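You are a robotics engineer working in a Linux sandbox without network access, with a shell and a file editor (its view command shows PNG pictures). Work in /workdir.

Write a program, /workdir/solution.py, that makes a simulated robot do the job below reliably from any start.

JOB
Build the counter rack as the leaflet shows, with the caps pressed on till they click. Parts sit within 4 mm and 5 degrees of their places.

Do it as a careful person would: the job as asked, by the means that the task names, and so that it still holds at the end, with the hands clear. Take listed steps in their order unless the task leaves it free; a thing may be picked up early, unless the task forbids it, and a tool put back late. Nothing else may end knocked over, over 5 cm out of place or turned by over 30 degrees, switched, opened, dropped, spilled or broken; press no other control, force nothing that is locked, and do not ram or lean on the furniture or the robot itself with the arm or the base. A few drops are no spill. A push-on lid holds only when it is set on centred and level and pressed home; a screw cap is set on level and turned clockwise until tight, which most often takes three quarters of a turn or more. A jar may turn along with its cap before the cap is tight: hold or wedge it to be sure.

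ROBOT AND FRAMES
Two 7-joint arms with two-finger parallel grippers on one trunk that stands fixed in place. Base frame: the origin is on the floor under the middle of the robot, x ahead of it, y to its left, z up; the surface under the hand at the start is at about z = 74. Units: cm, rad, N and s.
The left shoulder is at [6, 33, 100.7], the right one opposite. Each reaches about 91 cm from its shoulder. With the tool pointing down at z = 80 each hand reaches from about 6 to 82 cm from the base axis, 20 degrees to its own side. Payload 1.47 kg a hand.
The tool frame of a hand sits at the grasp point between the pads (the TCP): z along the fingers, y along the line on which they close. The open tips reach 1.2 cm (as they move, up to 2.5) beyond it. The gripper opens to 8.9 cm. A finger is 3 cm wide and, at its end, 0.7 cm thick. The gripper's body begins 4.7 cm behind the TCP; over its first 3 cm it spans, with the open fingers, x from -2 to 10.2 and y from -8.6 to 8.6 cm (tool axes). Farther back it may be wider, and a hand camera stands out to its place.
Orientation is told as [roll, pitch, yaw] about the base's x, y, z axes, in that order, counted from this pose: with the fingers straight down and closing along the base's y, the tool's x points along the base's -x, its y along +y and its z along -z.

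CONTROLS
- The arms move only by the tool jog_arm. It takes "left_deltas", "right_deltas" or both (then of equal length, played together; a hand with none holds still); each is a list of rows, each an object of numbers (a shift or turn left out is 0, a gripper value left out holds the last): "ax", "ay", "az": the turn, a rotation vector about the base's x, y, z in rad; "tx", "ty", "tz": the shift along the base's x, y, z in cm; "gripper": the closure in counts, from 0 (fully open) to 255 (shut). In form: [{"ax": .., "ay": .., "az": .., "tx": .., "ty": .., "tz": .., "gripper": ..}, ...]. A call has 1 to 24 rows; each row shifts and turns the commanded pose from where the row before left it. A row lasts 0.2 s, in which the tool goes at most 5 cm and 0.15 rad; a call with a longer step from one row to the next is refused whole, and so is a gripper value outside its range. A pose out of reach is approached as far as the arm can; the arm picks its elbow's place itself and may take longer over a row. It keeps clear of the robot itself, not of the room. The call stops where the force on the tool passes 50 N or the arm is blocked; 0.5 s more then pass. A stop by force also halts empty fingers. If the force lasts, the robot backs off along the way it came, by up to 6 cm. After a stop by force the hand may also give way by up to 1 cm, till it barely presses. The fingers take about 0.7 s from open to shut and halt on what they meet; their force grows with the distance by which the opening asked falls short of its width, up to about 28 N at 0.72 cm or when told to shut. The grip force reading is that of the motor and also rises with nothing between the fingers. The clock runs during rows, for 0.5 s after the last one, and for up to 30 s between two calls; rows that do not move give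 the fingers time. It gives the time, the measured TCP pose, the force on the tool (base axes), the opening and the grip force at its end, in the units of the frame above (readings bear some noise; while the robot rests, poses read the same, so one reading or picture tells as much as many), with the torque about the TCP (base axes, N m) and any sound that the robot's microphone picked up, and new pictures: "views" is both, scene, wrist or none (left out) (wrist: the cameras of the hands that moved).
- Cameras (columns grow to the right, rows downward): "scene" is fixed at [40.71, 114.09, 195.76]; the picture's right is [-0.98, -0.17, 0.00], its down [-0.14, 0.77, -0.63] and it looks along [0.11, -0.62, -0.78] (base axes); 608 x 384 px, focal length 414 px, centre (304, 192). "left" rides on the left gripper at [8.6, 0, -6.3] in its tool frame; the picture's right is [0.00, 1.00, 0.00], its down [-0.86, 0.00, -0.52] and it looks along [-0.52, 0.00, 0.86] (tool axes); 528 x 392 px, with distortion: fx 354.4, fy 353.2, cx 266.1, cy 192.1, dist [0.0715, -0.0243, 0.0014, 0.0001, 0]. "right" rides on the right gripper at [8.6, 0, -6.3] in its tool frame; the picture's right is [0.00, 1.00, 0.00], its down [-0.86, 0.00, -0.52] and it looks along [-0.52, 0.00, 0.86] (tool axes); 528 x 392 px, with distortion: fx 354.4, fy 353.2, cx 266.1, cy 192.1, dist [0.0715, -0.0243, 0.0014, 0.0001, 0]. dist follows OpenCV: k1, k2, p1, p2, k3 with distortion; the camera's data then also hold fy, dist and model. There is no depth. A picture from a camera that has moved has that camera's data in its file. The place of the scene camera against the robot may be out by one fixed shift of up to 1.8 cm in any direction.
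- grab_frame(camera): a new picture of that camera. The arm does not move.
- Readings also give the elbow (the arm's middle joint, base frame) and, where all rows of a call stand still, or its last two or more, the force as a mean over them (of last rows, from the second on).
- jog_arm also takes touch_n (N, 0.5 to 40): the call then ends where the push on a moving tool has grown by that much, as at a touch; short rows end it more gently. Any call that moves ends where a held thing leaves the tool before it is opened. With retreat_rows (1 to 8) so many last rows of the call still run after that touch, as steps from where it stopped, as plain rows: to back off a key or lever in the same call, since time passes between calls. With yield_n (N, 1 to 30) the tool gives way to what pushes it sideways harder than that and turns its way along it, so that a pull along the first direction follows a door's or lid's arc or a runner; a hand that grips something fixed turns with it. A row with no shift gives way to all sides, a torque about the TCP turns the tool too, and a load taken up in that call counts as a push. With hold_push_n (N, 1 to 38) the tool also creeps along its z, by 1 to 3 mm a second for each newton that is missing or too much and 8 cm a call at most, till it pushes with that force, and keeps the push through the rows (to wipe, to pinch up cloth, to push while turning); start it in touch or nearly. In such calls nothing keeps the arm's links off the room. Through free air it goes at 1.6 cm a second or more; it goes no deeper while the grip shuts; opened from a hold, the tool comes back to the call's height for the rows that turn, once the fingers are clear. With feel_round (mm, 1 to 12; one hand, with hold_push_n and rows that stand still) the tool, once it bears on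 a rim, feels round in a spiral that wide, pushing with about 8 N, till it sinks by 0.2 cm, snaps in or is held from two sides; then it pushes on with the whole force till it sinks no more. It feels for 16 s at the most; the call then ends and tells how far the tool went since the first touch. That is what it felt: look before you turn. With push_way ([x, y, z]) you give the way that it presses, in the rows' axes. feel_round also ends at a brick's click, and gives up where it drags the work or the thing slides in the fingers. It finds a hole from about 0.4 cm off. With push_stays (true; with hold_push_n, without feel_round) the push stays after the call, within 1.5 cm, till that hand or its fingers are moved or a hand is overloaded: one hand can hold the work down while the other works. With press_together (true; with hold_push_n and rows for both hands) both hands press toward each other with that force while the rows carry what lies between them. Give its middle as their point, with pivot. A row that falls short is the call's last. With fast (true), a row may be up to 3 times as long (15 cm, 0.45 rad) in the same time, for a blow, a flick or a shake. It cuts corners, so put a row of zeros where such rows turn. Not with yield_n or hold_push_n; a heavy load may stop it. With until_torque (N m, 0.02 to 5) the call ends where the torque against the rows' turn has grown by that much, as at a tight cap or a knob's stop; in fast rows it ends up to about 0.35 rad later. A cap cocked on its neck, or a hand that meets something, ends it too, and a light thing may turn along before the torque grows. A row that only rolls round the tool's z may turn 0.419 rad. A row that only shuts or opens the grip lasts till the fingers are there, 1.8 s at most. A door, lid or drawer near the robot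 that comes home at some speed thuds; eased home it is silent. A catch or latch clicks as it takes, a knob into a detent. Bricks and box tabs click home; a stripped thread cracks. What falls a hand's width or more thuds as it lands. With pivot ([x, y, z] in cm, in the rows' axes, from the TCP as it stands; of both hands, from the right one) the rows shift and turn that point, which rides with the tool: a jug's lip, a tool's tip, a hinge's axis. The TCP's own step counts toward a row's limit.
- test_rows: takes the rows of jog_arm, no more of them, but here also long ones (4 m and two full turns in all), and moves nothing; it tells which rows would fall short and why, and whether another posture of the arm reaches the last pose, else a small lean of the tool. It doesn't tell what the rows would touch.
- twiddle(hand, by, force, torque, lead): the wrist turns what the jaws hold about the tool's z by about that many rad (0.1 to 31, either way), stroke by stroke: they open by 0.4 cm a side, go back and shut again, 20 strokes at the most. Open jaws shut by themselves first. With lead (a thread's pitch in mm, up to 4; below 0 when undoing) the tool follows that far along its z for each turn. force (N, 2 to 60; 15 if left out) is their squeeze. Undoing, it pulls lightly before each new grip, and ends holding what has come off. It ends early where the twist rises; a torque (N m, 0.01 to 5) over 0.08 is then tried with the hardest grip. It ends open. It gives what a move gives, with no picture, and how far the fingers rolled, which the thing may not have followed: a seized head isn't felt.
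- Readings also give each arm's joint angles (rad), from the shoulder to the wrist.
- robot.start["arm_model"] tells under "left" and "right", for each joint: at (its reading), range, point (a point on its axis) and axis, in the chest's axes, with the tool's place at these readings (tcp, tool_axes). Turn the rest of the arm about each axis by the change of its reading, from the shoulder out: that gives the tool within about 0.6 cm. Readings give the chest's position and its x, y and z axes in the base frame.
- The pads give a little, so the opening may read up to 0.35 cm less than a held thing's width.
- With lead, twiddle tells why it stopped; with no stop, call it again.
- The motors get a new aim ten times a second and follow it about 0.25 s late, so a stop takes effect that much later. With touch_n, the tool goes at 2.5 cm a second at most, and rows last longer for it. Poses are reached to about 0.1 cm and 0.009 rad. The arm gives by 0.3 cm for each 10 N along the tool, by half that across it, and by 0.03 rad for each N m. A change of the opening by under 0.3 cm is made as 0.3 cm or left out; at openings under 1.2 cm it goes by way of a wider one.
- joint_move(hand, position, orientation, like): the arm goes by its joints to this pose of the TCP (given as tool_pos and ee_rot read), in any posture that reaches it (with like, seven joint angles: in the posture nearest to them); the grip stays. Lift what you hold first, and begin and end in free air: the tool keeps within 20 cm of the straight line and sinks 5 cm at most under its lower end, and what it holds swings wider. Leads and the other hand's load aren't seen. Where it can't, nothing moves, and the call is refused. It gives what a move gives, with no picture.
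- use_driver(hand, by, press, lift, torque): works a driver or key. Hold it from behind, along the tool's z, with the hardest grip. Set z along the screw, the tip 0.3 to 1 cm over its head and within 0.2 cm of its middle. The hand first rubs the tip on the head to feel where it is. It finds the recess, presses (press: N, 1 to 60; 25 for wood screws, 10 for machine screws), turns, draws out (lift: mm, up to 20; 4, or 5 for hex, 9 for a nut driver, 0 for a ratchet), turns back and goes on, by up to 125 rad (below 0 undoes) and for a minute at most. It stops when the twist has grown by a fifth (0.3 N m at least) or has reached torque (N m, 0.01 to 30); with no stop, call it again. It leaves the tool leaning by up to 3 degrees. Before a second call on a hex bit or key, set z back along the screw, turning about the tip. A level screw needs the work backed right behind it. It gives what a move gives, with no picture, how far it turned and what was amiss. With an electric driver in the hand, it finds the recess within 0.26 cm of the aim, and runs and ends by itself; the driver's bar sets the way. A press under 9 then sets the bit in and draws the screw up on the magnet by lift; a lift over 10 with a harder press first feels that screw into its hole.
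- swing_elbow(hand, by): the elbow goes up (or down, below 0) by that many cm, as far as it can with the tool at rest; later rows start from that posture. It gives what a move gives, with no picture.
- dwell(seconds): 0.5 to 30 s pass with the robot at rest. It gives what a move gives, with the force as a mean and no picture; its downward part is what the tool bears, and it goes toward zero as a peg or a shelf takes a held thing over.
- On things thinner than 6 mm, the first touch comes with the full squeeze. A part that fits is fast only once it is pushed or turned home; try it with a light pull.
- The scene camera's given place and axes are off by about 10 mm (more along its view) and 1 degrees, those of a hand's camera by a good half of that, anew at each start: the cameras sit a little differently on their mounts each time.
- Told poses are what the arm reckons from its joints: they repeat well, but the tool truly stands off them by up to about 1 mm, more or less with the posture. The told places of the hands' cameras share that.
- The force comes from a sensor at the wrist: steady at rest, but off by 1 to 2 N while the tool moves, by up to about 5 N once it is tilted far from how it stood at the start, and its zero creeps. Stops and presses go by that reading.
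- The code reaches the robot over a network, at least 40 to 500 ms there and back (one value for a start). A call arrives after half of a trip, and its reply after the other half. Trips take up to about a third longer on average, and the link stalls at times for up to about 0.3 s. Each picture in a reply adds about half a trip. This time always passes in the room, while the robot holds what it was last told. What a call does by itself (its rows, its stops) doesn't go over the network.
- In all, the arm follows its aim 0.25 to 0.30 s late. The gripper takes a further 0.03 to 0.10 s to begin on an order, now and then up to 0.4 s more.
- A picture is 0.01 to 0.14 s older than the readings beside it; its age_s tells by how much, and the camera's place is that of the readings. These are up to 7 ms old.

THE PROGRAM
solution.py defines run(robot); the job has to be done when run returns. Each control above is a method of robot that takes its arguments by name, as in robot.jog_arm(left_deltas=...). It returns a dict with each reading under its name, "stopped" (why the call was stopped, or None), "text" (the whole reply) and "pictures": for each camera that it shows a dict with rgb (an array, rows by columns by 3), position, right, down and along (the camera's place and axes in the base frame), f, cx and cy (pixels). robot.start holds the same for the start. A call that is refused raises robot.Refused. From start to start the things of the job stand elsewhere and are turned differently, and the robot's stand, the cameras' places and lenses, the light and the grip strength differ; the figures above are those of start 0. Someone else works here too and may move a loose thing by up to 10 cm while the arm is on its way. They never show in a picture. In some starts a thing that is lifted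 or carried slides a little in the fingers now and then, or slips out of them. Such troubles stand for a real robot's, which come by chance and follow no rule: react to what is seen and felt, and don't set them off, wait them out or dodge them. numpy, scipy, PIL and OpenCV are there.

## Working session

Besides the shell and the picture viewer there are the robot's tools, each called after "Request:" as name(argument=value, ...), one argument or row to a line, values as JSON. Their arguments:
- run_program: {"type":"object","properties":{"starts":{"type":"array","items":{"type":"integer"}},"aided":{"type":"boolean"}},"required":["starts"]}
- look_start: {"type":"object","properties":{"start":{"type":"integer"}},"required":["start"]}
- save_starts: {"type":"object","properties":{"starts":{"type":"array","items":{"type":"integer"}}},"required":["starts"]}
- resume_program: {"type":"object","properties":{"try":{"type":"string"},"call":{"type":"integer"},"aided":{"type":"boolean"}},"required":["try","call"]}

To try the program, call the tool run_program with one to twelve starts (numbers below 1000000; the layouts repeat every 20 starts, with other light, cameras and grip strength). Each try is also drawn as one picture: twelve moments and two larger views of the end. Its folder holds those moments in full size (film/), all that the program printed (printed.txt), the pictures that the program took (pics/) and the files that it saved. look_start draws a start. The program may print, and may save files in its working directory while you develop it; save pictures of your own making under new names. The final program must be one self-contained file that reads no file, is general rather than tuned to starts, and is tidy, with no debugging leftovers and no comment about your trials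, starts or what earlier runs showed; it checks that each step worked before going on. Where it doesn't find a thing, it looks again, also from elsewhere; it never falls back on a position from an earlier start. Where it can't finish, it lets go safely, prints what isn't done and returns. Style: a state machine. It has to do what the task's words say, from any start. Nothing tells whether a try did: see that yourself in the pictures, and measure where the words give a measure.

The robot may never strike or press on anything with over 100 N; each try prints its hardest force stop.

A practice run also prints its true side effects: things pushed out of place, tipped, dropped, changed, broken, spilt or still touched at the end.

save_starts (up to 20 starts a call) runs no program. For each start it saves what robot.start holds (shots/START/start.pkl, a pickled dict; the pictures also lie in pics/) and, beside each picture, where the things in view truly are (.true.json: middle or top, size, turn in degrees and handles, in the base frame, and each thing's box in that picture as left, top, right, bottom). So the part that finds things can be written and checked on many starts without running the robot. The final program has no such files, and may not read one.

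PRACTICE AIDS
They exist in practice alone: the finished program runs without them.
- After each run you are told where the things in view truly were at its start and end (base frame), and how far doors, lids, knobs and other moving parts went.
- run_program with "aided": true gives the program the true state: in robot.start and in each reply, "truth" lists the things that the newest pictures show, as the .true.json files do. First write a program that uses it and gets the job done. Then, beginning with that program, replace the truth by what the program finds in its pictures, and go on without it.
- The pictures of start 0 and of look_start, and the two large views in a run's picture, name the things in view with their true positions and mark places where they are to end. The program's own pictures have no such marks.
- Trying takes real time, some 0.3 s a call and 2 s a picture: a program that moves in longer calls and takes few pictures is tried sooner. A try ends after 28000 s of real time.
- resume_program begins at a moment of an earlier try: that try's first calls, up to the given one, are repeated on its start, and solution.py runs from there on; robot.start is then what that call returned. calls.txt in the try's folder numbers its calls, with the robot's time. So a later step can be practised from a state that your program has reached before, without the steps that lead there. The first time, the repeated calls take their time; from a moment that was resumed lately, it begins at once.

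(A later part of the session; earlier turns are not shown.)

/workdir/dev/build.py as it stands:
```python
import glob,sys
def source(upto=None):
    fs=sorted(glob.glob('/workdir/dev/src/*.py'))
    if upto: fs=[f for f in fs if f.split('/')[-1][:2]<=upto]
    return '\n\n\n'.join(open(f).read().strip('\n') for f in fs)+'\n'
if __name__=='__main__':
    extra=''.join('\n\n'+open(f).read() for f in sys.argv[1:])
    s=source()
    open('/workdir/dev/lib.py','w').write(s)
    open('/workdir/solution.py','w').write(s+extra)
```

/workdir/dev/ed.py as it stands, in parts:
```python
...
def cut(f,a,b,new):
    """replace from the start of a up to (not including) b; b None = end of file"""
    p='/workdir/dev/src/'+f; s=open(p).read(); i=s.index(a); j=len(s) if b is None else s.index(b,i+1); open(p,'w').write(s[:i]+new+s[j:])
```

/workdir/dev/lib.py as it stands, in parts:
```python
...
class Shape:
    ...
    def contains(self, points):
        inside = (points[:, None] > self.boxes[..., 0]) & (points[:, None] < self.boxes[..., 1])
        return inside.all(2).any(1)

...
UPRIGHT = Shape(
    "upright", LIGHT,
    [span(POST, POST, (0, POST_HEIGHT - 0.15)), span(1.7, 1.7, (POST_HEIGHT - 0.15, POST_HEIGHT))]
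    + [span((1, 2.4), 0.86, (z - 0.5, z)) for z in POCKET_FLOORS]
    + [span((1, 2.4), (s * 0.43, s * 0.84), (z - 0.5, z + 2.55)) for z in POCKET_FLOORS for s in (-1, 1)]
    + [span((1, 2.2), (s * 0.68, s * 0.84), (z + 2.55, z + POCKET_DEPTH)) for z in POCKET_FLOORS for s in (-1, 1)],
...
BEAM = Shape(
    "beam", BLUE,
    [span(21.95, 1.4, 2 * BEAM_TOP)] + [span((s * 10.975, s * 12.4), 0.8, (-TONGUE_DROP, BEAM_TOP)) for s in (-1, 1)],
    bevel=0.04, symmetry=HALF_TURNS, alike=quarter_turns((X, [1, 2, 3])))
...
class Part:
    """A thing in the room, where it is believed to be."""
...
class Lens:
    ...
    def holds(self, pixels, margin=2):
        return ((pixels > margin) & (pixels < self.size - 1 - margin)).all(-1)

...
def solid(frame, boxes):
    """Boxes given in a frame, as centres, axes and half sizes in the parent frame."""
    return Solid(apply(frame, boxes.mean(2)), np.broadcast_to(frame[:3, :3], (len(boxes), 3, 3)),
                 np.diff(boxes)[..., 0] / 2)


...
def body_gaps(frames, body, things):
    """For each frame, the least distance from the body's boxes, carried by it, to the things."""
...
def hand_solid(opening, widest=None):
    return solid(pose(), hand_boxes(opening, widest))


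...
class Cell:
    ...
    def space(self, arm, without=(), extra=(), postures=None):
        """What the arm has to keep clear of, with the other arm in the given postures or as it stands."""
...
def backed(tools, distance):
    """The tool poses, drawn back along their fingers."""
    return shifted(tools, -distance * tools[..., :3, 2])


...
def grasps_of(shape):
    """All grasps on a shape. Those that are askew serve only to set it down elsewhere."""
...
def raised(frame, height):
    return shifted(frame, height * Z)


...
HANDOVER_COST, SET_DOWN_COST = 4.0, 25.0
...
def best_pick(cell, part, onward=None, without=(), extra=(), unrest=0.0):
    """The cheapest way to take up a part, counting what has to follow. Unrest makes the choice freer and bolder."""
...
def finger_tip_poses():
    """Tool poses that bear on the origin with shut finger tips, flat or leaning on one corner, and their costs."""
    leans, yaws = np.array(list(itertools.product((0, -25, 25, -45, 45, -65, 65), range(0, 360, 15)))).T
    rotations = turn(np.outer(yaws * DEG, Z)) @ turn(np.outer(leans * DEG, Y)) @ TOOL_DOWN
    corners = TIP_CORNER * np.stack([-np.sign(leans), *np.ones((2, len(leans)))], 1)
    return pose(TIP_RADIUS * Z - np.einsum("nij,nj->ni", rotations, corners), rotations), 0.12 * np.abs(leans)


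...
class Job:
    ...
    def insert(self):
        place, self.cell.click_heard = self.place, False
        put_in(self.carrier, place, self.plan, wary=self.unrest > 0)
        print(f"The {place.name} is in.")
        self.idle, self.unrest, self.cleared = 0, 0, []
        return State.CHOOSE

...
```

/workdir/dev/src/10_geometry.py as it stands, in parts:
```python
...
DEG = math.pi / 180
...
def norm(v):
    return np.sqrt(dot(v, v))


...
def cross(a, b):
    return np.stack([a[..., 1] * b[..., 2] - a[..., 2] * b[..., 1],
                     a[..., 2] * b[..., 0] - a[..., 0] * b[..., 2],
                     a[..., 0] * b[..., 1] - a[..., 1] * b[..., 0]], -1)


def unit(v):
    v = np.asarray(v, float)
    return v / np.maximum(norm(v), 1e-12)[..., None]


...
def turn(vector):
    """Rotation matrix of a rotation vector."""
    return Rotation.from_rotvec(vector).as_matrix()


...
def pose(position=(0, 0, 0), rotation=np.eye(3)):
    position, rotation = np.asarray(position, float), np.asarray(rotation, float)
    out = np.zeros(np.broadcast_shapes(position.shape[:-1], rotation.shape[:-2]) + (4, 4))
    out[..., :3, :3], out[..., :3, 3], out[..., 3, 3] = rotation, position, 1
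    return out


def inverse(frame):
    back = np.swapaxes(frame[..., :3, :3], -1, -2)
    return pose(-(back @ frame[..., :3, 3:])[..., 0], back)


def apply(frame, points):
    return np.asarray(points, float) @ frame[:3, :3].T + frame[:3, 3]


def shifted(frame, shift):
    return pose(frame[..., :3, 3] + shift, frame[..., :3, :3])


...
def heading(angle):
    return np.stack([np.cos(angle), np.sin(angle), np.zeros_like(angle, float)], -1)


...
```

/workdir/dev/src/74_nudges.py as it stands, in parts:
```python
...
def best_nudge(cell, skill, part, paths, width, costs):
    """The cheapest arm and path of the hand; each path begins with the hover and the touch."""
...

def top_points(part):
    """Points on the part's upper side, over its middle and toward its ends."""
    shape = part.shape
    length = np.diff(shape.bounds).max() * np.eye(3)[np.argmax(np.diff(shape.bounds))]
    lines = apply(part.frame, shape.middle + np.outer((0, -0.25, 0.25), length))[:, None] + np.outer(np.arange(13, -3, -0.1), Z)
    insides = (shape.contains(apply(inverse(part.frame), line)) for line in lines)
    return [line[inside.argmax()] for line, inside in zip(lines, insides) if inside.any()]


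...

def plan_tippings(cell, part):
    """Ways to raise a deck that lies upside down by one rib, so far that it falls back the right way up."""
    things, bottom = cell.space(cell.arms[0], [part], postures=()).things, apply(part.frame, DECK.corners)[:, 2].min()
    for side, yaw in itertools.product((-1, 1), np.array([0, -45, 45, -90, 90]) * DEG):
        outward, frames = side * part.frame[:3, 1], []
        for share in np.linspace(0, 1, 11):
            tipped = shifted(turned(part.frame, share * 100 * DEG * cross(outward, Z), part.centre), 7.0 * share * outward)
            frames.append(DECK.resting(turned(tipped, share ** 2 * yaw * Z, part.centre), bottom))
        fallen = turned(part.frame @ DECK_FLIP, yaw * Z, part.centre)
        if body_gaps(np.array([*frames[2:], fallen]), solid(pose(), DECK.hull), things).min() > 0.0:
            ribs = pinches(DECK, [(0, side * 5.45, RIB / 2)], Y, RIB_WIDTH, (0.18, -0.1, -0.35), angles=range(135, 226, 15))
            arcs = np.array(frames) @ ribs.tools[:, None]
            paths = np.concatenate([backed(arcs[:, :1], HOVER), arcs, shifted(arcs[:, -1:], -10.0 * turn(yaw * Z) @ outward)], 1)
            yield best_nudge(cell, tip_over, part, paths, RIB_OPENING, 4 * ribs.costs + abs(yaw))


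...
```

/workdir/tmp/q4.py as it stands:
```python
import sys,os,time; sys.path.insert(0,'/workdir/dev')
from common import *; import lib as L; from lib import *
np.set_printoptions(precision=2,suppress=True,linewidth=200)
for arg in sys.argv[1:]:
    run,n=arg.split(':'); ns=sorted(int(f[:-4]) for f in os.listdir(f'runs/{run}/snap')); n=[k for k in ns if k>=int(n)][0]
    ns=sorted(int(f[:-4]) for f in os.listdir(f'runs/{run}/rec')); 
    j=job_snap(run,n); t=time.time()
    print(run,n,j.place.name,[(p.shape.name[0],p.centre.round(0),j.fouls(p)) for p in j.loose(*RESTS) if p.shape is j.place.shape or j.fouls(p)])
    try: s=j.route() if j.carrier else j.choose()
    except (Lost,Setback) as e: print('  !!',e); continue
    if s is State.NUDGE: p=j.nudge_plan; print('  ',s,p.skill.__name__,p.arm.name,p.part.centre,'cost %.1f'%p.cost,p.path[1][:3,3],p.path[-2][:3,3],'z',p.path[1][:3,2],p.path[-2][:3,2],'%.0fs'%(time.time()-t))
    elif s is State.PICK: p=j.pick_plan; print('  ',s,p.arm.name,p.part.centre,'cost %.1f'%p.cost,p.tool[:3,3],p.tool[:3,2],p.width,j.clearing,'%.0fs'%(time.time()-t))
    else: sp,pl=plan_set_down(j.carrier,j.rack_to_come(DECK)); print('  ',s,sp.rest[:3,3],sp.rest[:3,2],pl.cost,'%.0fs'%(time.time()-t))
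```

View /workdir/tmp/a.png

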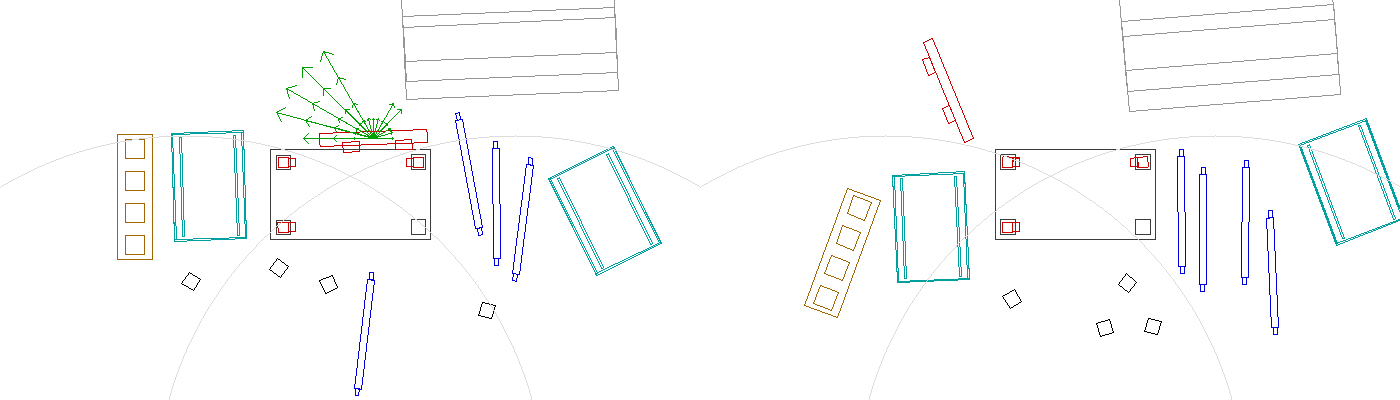

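```bash
cd /workdir; export OMP_NUM_THREADS=1 OPENBLAS_NUM_THREADS=1; cat > tmp/e.py <<'E'
import sys; sys.path.insert(0,'/workdir/dev')
from ed import *
cut('74_nudges.py','def top_points(','def plan_tippings(','''def holds(part):
    """Points on the part's upper side, each with the way to the end that would trail behind it, if any."""
    shape = part.shape
    length = np.diff(shape.bounds).max() * part.frame[:3, np.argmax(np.diff(shape.bounds))]
    for share in (0.0, -0.38, 0.38) if shape in (UPRIGHT, BEAM) else (0.0,):
        line = part.centre + share * length + np.outer(np.arange(13, -3, -0.1), Z)
        inside = shape.contains(apply(inverse(part.frame), line))
        if inside.any():
            yield line[inside.argmax()], -2.3 * share * length * (1, 1, 0)


def dragged(frame, point, tail, shifts):
    """For each shift of the point, the frames that a thing passes through as its tail trails behind."""
    tails, frames = np.tile(tail, (len(shifts), 1)), []
    for share in np.linspace(0.1, 1, 10):
        tails = norm(tail) * unit(tails - 0.1 * shifts)
        rotations = turn(np.outer(np.arctan2(cross(tail, tails)[:, 2], tails @ tail), Z))
        frames.append(pose(point + share * shifts - rotations @ point, rotations) @ frame)
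    return np.array(frames)


def awkwardness(cell, part, frames, rack):
    """How hard the part would be to get at in each of the frames: hemmed in, or far off for any grasp from above."""
    tools = grasps_of(part.shape).tools
    at, shoulders = part.frame @ tools, np.array([arm.kinematics.shoulder for arm in cell.arms])
    tools = tools[(at[:, 2, 2] < -0.45) & (np.abs(at[:, 2, 1]) < 0.8)]
    wrists = backed(tools, -cell.arms[0].kinematics.wrist_in_tool[2])[:, :3, 3]
    far = np.array([cdist(apply(frame, wrists), shoulders).min(initial=100.0) for frame in frames])
    room = body_gaps(frames, solid(pose(), part.shape.hull), cell.space(cell.arms[0], [part], rack, postures=()).things)
    return 0.6 * np.maximum(far - 52.0, 0.0) - room


def plan_drags(cell, part, rack, unrest):
    """Ways to drag the part along under the finger tips, up to the first one after which it can be taken up."""
    shifts = np.concatenate([distance * heading(np.arange(0, 360, 15) * DEG) for distance in (4.0, 8.0, 13.0, 19.0)])
    body, things = solid(pose(), part.shape.hull), cell.space(cell.arms[0], [part], postures=()).things
    least_gap, options = min(body_gaps(part.frame[None], body, things)[0], 0.0) - 0.5, []
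    for point, tail in holds(part):
        ways = dragged(part.frame, point, tail, shifts)
        centres = ways[-1, :, :3] @ np.r_[part.shape.middle, 1.0]
        free = np.all([body_gaps(frames, body, things) > least_gap for frames in ways], 0)
        free &= (centres[:, 0] > 42) & (np.abs(centres[:, 1]) < 58)
        costs = awkwardness(cell, part, ways[-1], rack) + 0.1 * norm(shifts) + 0.5 * unrest * cell.random.random(len(shifts))
        options += [(costs[k], point, shifts[k], ways[-1, k]) for k in np.nonzero(free)[0]]
    tips, lean_costs = finger_tip_poses()
    for cost, point, shift, frame in sorted(options, key=lambda option: option[0])[:60]:
        tools = shifted(tips, point + 0.3 * Z)
        on_the_part = body_gaps(raised(tools, 1.0), hand_solid(0.0), solid(*part.blocker)) < 0.1
        paths = np.stack([backed(raised(tools, 1.0), 5.0), tools, shifted(tools, shift), shifted(tools, shift + 4 * Z)], 1)
        nudge = best_nudge(cell, drag, part, paths, 0.0, np.where(on_the_part, np.inf, cost + 0.5 * lean_costs))
        if np.isfinite(nudge.cost) and np.isfinite(best_pick(cell, Part(part.shape, frame), None, [part]).cost):
            yield nudge
            return
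        yield nudge._replace(cost=nudge.cost + SET_DOWN_COST)


''')
E
python3 tmp/e.py; grep -A2 "^def unit" dev/src/10_geometry.py; python3 dev/build.py; (python3 tmp/q4.py 023_start1:446 023_start8:274 > tmp/o1.txt 2>&1 &  python3 tmp/q4.py 023_start13:459 > tmp/o2.txt 2>&1; wait); cat tmp/o1.txt tmp/o2.txt | sed 's/np.float64//g; s/array//g; s/np\.//g' | cut -c1-210 | grep -v '~~~\|^^^'
```

```text
def unit(v):
    v = np.asarray(v, float)
    return v / np.maximum(norm(v), 1e-12)[..., None]
023_start1 446 near right upright [('u', ([77., -5., 75.]), False_)]
   State.NUDGE drag left [77.37 -4.7  75.29] cost 31.9 [77.08  3.48 79.2 ] [80.95  4.51 79.2 ] z [ 0.41  0.11 -0.91] [ 0.41  0.11 -0.91] 7s
023_start8 274 near right upright [('u', ([87., 20., 75.]), False_)]
   State.NUDGE drag left [86.89 20.35 75.  ] cost -0.2 [79.38 17.2  78.83] [77.31 24.92 78.83] z [ 0.3  -0.3  -0.91] [ 0.3  -0.3  -0.91] 3s
023_start13 459 upper far beam [('b', ([ 64., -35.,  75.]), False_), ('b', ([ 67., -37.,  75.]), False_)]
   State.NUDGE drag right [ 64.06 -35.04  75.1 ] cost 2.7 [ 64.06 -34.99  79.03] [ 60.2  -33.96  79.03] z [ 0.    0.42 -0.91] [ 0.    0.42 -0.91] 6s
```

```bash
cd /workdir && ls && wc -l dev/src/*.py && python3 dev/build.py && wc -l solution.py && cat dev/drops.py && cat dev/resume.py
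```

```text
dev
pics
runs
shots
solution.py
start0
tmp
    19 dev/src/00_head.py
    89 dev/src/10_geometry.py
   111 dev/src/20_kinematics.py
   172 dev/src/30_parts.py
    26 dev/src/35_hand.py
   112 dev/src/40_camera.py
   180 dev/src/45_fit.py
   141 dev/src/50_collision.py
   263 dev/src/52_detect.py
   144 dev/src/55_motion.py
   261 dev/src/60_robot.py
    86 dev/src/62_grasps.py
   179 dev/src/64_places.py
   249 dev/src/66_routes.py
   251 dev/src/70_sight.py
   236 dev/src/72_skills.py
   127 dev/src/74_nudges.py
   331 dev/src/80_machine.py
  2977 total
3011 solution.py
_DROP = {UPRIGHT: 0.2, BEAM: 0.3, DECK: 0.6, CAP: 0.25}
_rng = []
_ms = Arm.move_straight
def _dropping(self, goal, longest):
    if not _rng: _rng.append(np.random.default_rng(int(abs(self.cell.robot.start["right_tool_pos"][0]) * 1000 + _tm.time()) % 100000))
    rng = _rng[0]
    if self.load and _NOW["t"] < _LIMIT - 900:
        end = self.kinematics.forward(goal)
        if rng.random() < _DROP[self.load.shape] * norm(end[:3, 3] - self.tool[:3, 3]) / 60:
            _ms(self, self.joints + rng.uniform(0, .9) * (goal - self.joints), longest)
            way = end[:3, 3] - self.tool[:3, 3]; way = unit(way) * min(norm(way), 6) / 4
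            row = dict(zip(ROW_KEYS, map(float, way))); part = self.load
            _log("DROP", part.shape.name, part.centre, part.frame[2, :3])
            self.load = None
            self.play_rows([row, dict(row, gripper=int(255 * (1 - (self.opening + 0.8) / FULL_OPENING))), row, row, {}, {}])
            self.set_opening(0.0)
            self.load = part
            raise Lost(part, "slipped out of the fingers (test)")
    return _ms(self, goal, longest)
Arm.move_straight = _dropping
_pr = print
def print(*a, **k):
    s = " ".join(map(str, a))
    if not s.endswith(("is in.", "has clicked.")): _pr(s)
"""resume.py RUN N [addon.py]: solution.py that takes up the beliefs of snapshot N (state entry after call N) of a run"""
import sys,pickle,os,subprocess
sys.path.insert(0,'/workdir/dev')
from common import *
run,n=sys.argv[1],int(sys.argv[2])
d=pickle.load(open(f'/workdir/runs/{run}/snap/{n}.pkl','rb'))
def plain(x):
    if isinstance(x,np.ndarray): return x.tolist()
    if isinstance(x,dict): return {k:plain(v) for k,v in x.items()}
    if isinstance(x,(list,tuple)): return [plain(v) for v in x]
    return x.item() if isinstance(x,np.generic) else x
d['model']=load(int(run.split('start')[1])%20)['arm_model']
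open('/workdir/tmp/_resume.py','w').write('_SNAP = '+repr(plain(d))+'''
def _restored(robot):
    start = dict(robot.dwell(seconds=0.5)); start["arm_model"] = _SNAP["model"]
    class R:
        Refused = robot.Refused
        def __getattr__(s, name): return getattr(robot, name)
    r = R(); r.start = start
    job = Job(r); cell = job.cell; cell.unseen = []
    SH = {x.name: x for x in (PLINTH, UPRIGHT, BEAM, DECK, CAP, HOLDER, LEAFLET)}
    cell.parts = [Part(SH[name], np.array(frame), done) for name, frame, done in _SNAP["parts"]]
    job.places = rack_places(cell.parts[0])
    for place, k in zip(job.places, _SNAP["places"]): place.part = None if k is None else cell.parts[k]
    for place in job.places[-4:]: place.clicked = bool(place.part)
    job.lost = [Part(SH[name], np.array(f)) if k is None else cell.parts[k] for name, f, k in _SNAP["lost"]]
    job.unsure, job.clearing = _SNAP["unsure"], _SNAP["clearing"]
    for arm in cell.arms:
        d = _SNAP["arms"][arm.name]; arm.camera.error, arm.camera.table_tone = np.array(d["error"]), np.array(d["tone"])
        arm.way_back = [np.array(v) for v in d["way_back"]]
        if d["load"] is not None:
            arm.load, arm.grip, arm.pinch = cell.parts[d["load"]], np.array(d["grip"]), d["pinch"]; arm.load.frame = arm.tool @ arm.grip
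        arm.withdraw()
    _NOW["n"] += %d + 1
    return job
def run(robot):
    job = _restored(robot)
    job.run(State.SURVEY if job.unsure else State.ROUTE if job.carrier else State.CHOOSE)
'''%n)
subprocess.run(['python3','/workdir/dev/build.py','/workdir/dev/log.py','/workdir/tmp/_resume.py',*sys.argv[3:]])
```

```bash
cd /workdir && cat dev/src/80_machine.py
```

```text
# --------------------------------------------------------------------------------------
# The state machine
# --------------------------------------------------------------------------------------

PATIENCE, MOST_PRESSES, MOST_INSPECTIONS = 70, 6, 3


class State(Enum):
    SURVEY = auto()
    CHOOSE = auto()
    PICK = auto()
    ROUTE = auto()
    HAND_OVER = auto()
    INSERT = auto()
    PRESS = auto()
    SET_DOWN = auto()
    NUDGE = auto()
    RECOVER = auto()
    INSPECT = auto()
    GIVE_UP = auto()
    LET_GO = auto()
    LEAVE = auto()
    END = auto()


AFTER_TROUBLE = {State.GIVE_UP: State.LET_GO, State.LET_GO: State.LEAVE, State.LEAVE: State.END}


class Job:
    """Each state is a method that does its work and returns the next state.

    Trouble leads to RECOVER. Unrest counts the troubles since the last part went in, and makes the
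    plans vary; after PATIENCE states in which no part has gone in, the job is given up.
    """

    def __init__(self, robot):
        self.cell = Cell(robot)
        self.places, self.lost, self.cleared, self.reserved, self.stranded = [], [], [], [], {}
        self.pick_plan = self.handover = self.plan = self.nudge_plan = None
        self.clearing, self.unsure = False, True
        self.idle = self.unrest = self.searches = self.inspections = 0

    def run(self, state=State.SURVEY):
        while state is not State.END:
            self.idle += 1
            if self.idle == PATIENCE:
                state = State.GIVE_UP
            try:
                state = getattr(self, state.name.lower())()
            except (Setback, Lost) as trouble:
                print(f"{state.name}: {trouble}")
                self.unrest += 1
                if isinstance(trouble, Lost):
                    self.doubt(trouble.part)
                state = AFTER_TROUBLE.get(state, State.RECOVER)

    # What the states ask about the job

    @property
    def place(self):
        """The first place that is still empty."""
        return next((place for place in self.places if not place.part), None)

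    @property
    def unclicked(self):
        return [place for place in self.places if place.shape is CAP and place.part and not place.clicked]

    @property
    def to_press(self):
        return next((place for place in self.unclicked if place.presses < MOST_PRESSES), None)

    @property
    def carrier(self):
        return next((arm for arm in self.cell.arms if arm.load), None)

    def loose(self, *shapes):
        held = [arm.load for arm in self.cell.arms]
        return [part for part in self.cell.parts if part.shape in shapes and not part.done and part not in held]

    def rack_to_come(self, shape):
        """The parts that will have been added by the time that the last one of this shape is in."""
        last = max(number for number, place in enumerate(self.places) if place.shape is shape)
        return [Part(place.shape, place.goal()) for place in self.places[:last + 1] if not place.part]

    def fouls(self, part):
        """Whether a loose part lies where the rack is to stand."""
        return body_gaps(part.frame[None], solid(pose(), part.shape.hull), solid(self.cell.rack[0].frame, RACK_ROOM))[0] < 0

    def is_stranded(self, part):
        """Whether the growing rack would put the part out of reach."""
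        if part not in self.stranded:
            gone = self.loose(UPRIGHT, part.shape) if part.shape is not CAP else self.loose(*RESTS)
            self.stranded[part] = not np.isfinite(best_pick(self.cell, part, None, gone, self.rack_to_come(part.shape)).cost)
        return self.stranded[part]

    def plan_clearing(self, part):
        """Plans to move the part to a free spot, or first another that is in its way; false if neither can be done."""
        if part in self.cleared:
            return False
        self.pick_plan, self.clearing, self.reserved = best_pick(self.cell, part, unrest=self.unrest), True, []
        if not np.isfinite(self.pick_plan.cost):
            others = [other for other in self.loose(*RESTS) if other is not part and other not in self.cleared]
            in_the_way, self.reserved = obstructions(self.cell, part, others)
            picks = (best_pick(self.cell, other, unrest=self.unrest) for other in in_the_way)
            self.pick_plan = next((pick for pick in picks if np.isfinite(pick.cost)), None)
        return self.pick_plan is not None

    def plan_nudging(self, part):
        self.nudge_plan = plan_nudge(self.cell, part, self.rack_to_come(CAP), self.unrest)
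        return self.nudge_plan is not None

    def free_up(self, parts):
        """The state that will move one of the parts out of its place, if any can."""
        if any(self.plan_clearing(part) for part in parts):
            return State.PICK
        return State.NUDGE if any(self.plan_nudging(part) for part in parts) else None

    # Keeping track of the parts

    def doubt(self, part):
        """Notes that a part has to be looked for. Unless it has been dropped, it is kept clear of till then."""
        self.unsure = True
        if part.shape is not PLINTH and part not in self.lost:
            self.lost.append(part)
        for arm in self.cell.arms:
            if arm.load is part:
                arm.load = None
                self.strike_off([part])

    def strike_off(self, parts):
        self.cell.parts = [part for part in self.cell.parts if part not in parts]

    def landing(self, part):
        """Where to look for a part that has been lost: where it was, or on whatever is below."""
        over_rack = self.fouls(part) and len(self.cell.rack) > 4
        return part.centre if part.done else np.r_[part.centre[:2], min(part.centre[2], RACK_TOP - 4.0) if over_rack else TABLE]

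    def look_about(self):
        """Pictures of the whole table and of the spots where parts were lost, taken from safely high up."""
        cell = self.cell
        for arm in cell.arms if self.places else ():
            go_to_best(arm, raised(arm.tool, max(RACK_TOP + 18.0 - arm.tool[2, 3], 0.0))[None])
            park(arm)
        self.strike_off([part for part in self.lost if not part.done])
        spots = [self.landing(part) for part in self.lost[-2:]]
        cell.unseen = [UNSEEN, *(spot[:, None] + np.array([span(30, 30, 18)]) for spot in spots)]
        try:
            views = tour(cell, 8.0 if self.unrest else 0.0)
            for spot in spots:
                views += look_round(cell, spot, 3)
        finally:
            cell.unseen = []
        return views

    def locate_rack(self, views):
        """Finds the plinth, unless it is seen where it was. Whatever is not seen to be gone from it goes with it."""
        cell = self.cell
        if not self.places:
            cell.parts.append(Part(PLINTH, find_plinth(cell, views), done=True))
            self.places = rack_places(cell.rack[0])
        elif not still_there(cell, plinth := cell.rack[0], views):
            frames = find_plinth(cell, views) @ PLINTH.symmetry
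            plinth.frame = max(frames, key=lambda frame: frame[:3, 0] @ plinth.frame[:3, 0])
            self.stranded.clear()
        for place in self.places:
            if place.part:
                place.fill(place.part)
        gone = sight_rack(cell, views, [part for part in self.lost if part.done])
        self.strike_off(gone)
        for place in self.places:
            if place.part in gone:
                place.vacate()

    def adopt(self):
        """Counts as placed the parts that have been found sitting in an empty place."""
        for place in self.places:
            for part, symmetry in itertools.product(self.loose(place.shape), place.shape.symmetry):
                if not place.part and place.misfit(part.frame @ symmetry, place.goal()) < SEATED:
                    place.fill(part)

    # The states

    def survey(self):
        cell, views = self.cell, self.look_about()
        self.locate_rack(views)
        self.strike_off([part for part in self.loose(*INVENTORY) if not still_there(cell, part, views)])
        take_stock(cell, views, self.lost)
        self.adopt()
        self.lost = [part for part in self.lost if not part.done and missing(cell, part.shape)]
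        unfound = [shape.name for shape in INVENTORY if missing(cell, shape)]
        self.searches = self.searches + 1 if unfound else 0
        if self.searches % 3:
            raise Setback(f"not yet found: {', '.join(unfound)}")
        self.unsure = False
        for arm in cell.arms:
            arm.camera.doubt = 0.03
        return State.ROUTE if self.carrier else State.CHOOSE

    def choose(self):
        cell, place = self.cell, self.place
        if self.to_press:
            return State.PRESS
        if not place:
            return State.INSPECT
        candidates = self.loose(place.shape)
        if not candidates:
            return State.SURVEY if self.searches < 6 else State.GIVE_UP
        if state := self.free_up([part for part in self.loose(*RESTS) if self.fouls(part)]):
            return state
        stranded = sorted(filter(self.is_stranded, self.loose(*RESTS)), key=lambda part: part in candidates)
        urgent = [stranded.pop()] if stranded and stranded[-1] in candidates else []
        if any(self.plan_clearing(part) for part in stranded):
            return State.PICK
        onward = onward_costs(cell, place)
        if not any(np.isfinite(costs).any() for costs in onward.values()):
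            near_by = sorted(self.loose(*RESTS), key=lambda part: norm(part.centre - place.goal()[:3, 3]))
            if any(self.plan_clearing(part) for part in near_by):
                return State.PICK
            raise Setback(f"there is no way in for the {place.name}")
        for parts in (urgent, candidates):
            picks = [best_pick(cell, part, onward, unrest=self.unrest) for part in parts]
            if any(np.isfinite(pick.cost) for pick in picks):
                self.pick_plan, self.clearing, self.reserved = min(picks, key=lambda pick: pick.cost), False, []
                return State.PICK
            if state := self.free_up(parts):
                return state
        raise Lost(candidates[0], "is out of reach")

    def pick(self):
        take_up(self.pick_plan)
        self.stranded.pop(self.pick_plan.part, None)
        self.cleared += [self.pick_plan.part] * self.clearing
        return State.ROUTE

    def route(self):
        arm = self.carrier
        if self.clearing or arm.load.shape is not self.place.shape:
            return State.SET_DOWN
        self.plan = plan_placing(arm, [self.place])[0]
        direct = np.inf if is_askew(arm) else self.plan.cost
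        if direct > HANDOVER_COST + 3.0 and arm.load.shape in (UPRIGHT, BEAM):
            self.handover = plan_handover(arm, onward_costs(self.cell, self.place), direct - 2.0, self.unrest)
            if self.handover:
                return State.HAND_OVER
        return State.INSERT if np.isfinite(direct) else State.SET_DOWN

    def hand_over(self):
        hand_over(self.carrier, *self.handover[1:])
        return State.ROUTE

    def insert(self):
        place, self.cell.click_heard = self.place, False
        put_in(self.carrier, place, self.plan, wary=self.unrest > 0)
        print(f"The {place.name} is in.")
        self.idle, self.unrest, self.cleared = 0, 0, []
        return State.CHOOSE

    def press(self):
        place = self.to_press
        place.presses += 1
        plan = plan_press(self.cell, place.part, self.unrest)
        if not np.isfinite(plan.cost):
            raise Setback(f"the {place.name} cannot be pressed")
        press_home(place, plan)
        print(f"The {place.name} has clicked.")
        self.idle = self.unrest = 0
        return State.CHOOSE

    def set_down(self):
        arm = self.carrier
        shape = arm.load.shape
        onward = onward_costs(self.cell, self.place) if shape is self.place.shape and not self.clearing else None
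        put_in(arm, *plan_set_down(arm, self.rack_to_come(shape), onward, self.reserved))
        return State.CHOOSE

    def nudge(self):
        self.unrest += 1
        self.doubt(self.nudge_plan.part)
        carry_out(self.nudge_plan)
        return State.SURVEY

    def recover(self):
        for arm in self.cell.arms:
            arm.withdraw()
        self.unsure |= self.unrest % 3 == 0
        self.clearing ^= self.unrest % 4 == 0
        return State.SURVEY if self.unsure else State.ROUTE if self.carrier else State.CHOOSE

    def inspect(self):
        """Looks the finished rack over from all round."""
        cell = self.cell
        self.inspections += 1
        views = look_round(cell, cell.rack[0].centre + 14 * Z, 4, elevations=(30, 65))
        gone = sight_rack(cell, views, cell.rack)
        if gone and self.inspections < MOST_INSPECTIONS:
            raise Lost(gone[-1], "is not to be seen in the rack")
        faults = [f"the {place.name} does not seem to sit right" for place in self.places
                  if place.part in gone or place.misfit(place.part.frame, place.goal()) > 2 * SEATED]
        faults += [f"the {place.name} has not clicked" for place in self.unclicked]
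        print(f"Not done: {', '.join(faults)}." if faults else "The rack is built.")
        return State.LEAVE

    def give_up(self):
        undone = [place.name for place in self.places if not place.part or place in self.unclicked]
        print(f"Not done: {', '.join(undone or ['the last look' if self.places else 'the whole rack'])}.")
        for arm in self.cell.arms:
            arm.withdraw()
        if self.carrier:
            put_in(self.carrier, *plan_set_down(self.carrier))
        return State.LEAVE

    def let_go(self):
        """Where the load cannot be taken to a free spot, it is lowered onto what is below."""
        for arm in self.cell.arms:
            arm.withdraw()
            if arm.load:
                arm.advance(raised(arm.aim, TABLE - arm.tool[2, 3]))
                arm.way_back = [raised(backed(arm.aim, HOVER), HOVER), backed(arm.aim, HOVER)]
                arm.let_go(3 * FINGER_ROOM)
                arm.withdraw()
        return State.LEAVE

    def leave(self):
        for arm in self.cell.arms:
            arm.withdraw()
            park(arm)
        return State.END


def run(robot):
    Job(robot).run()
```

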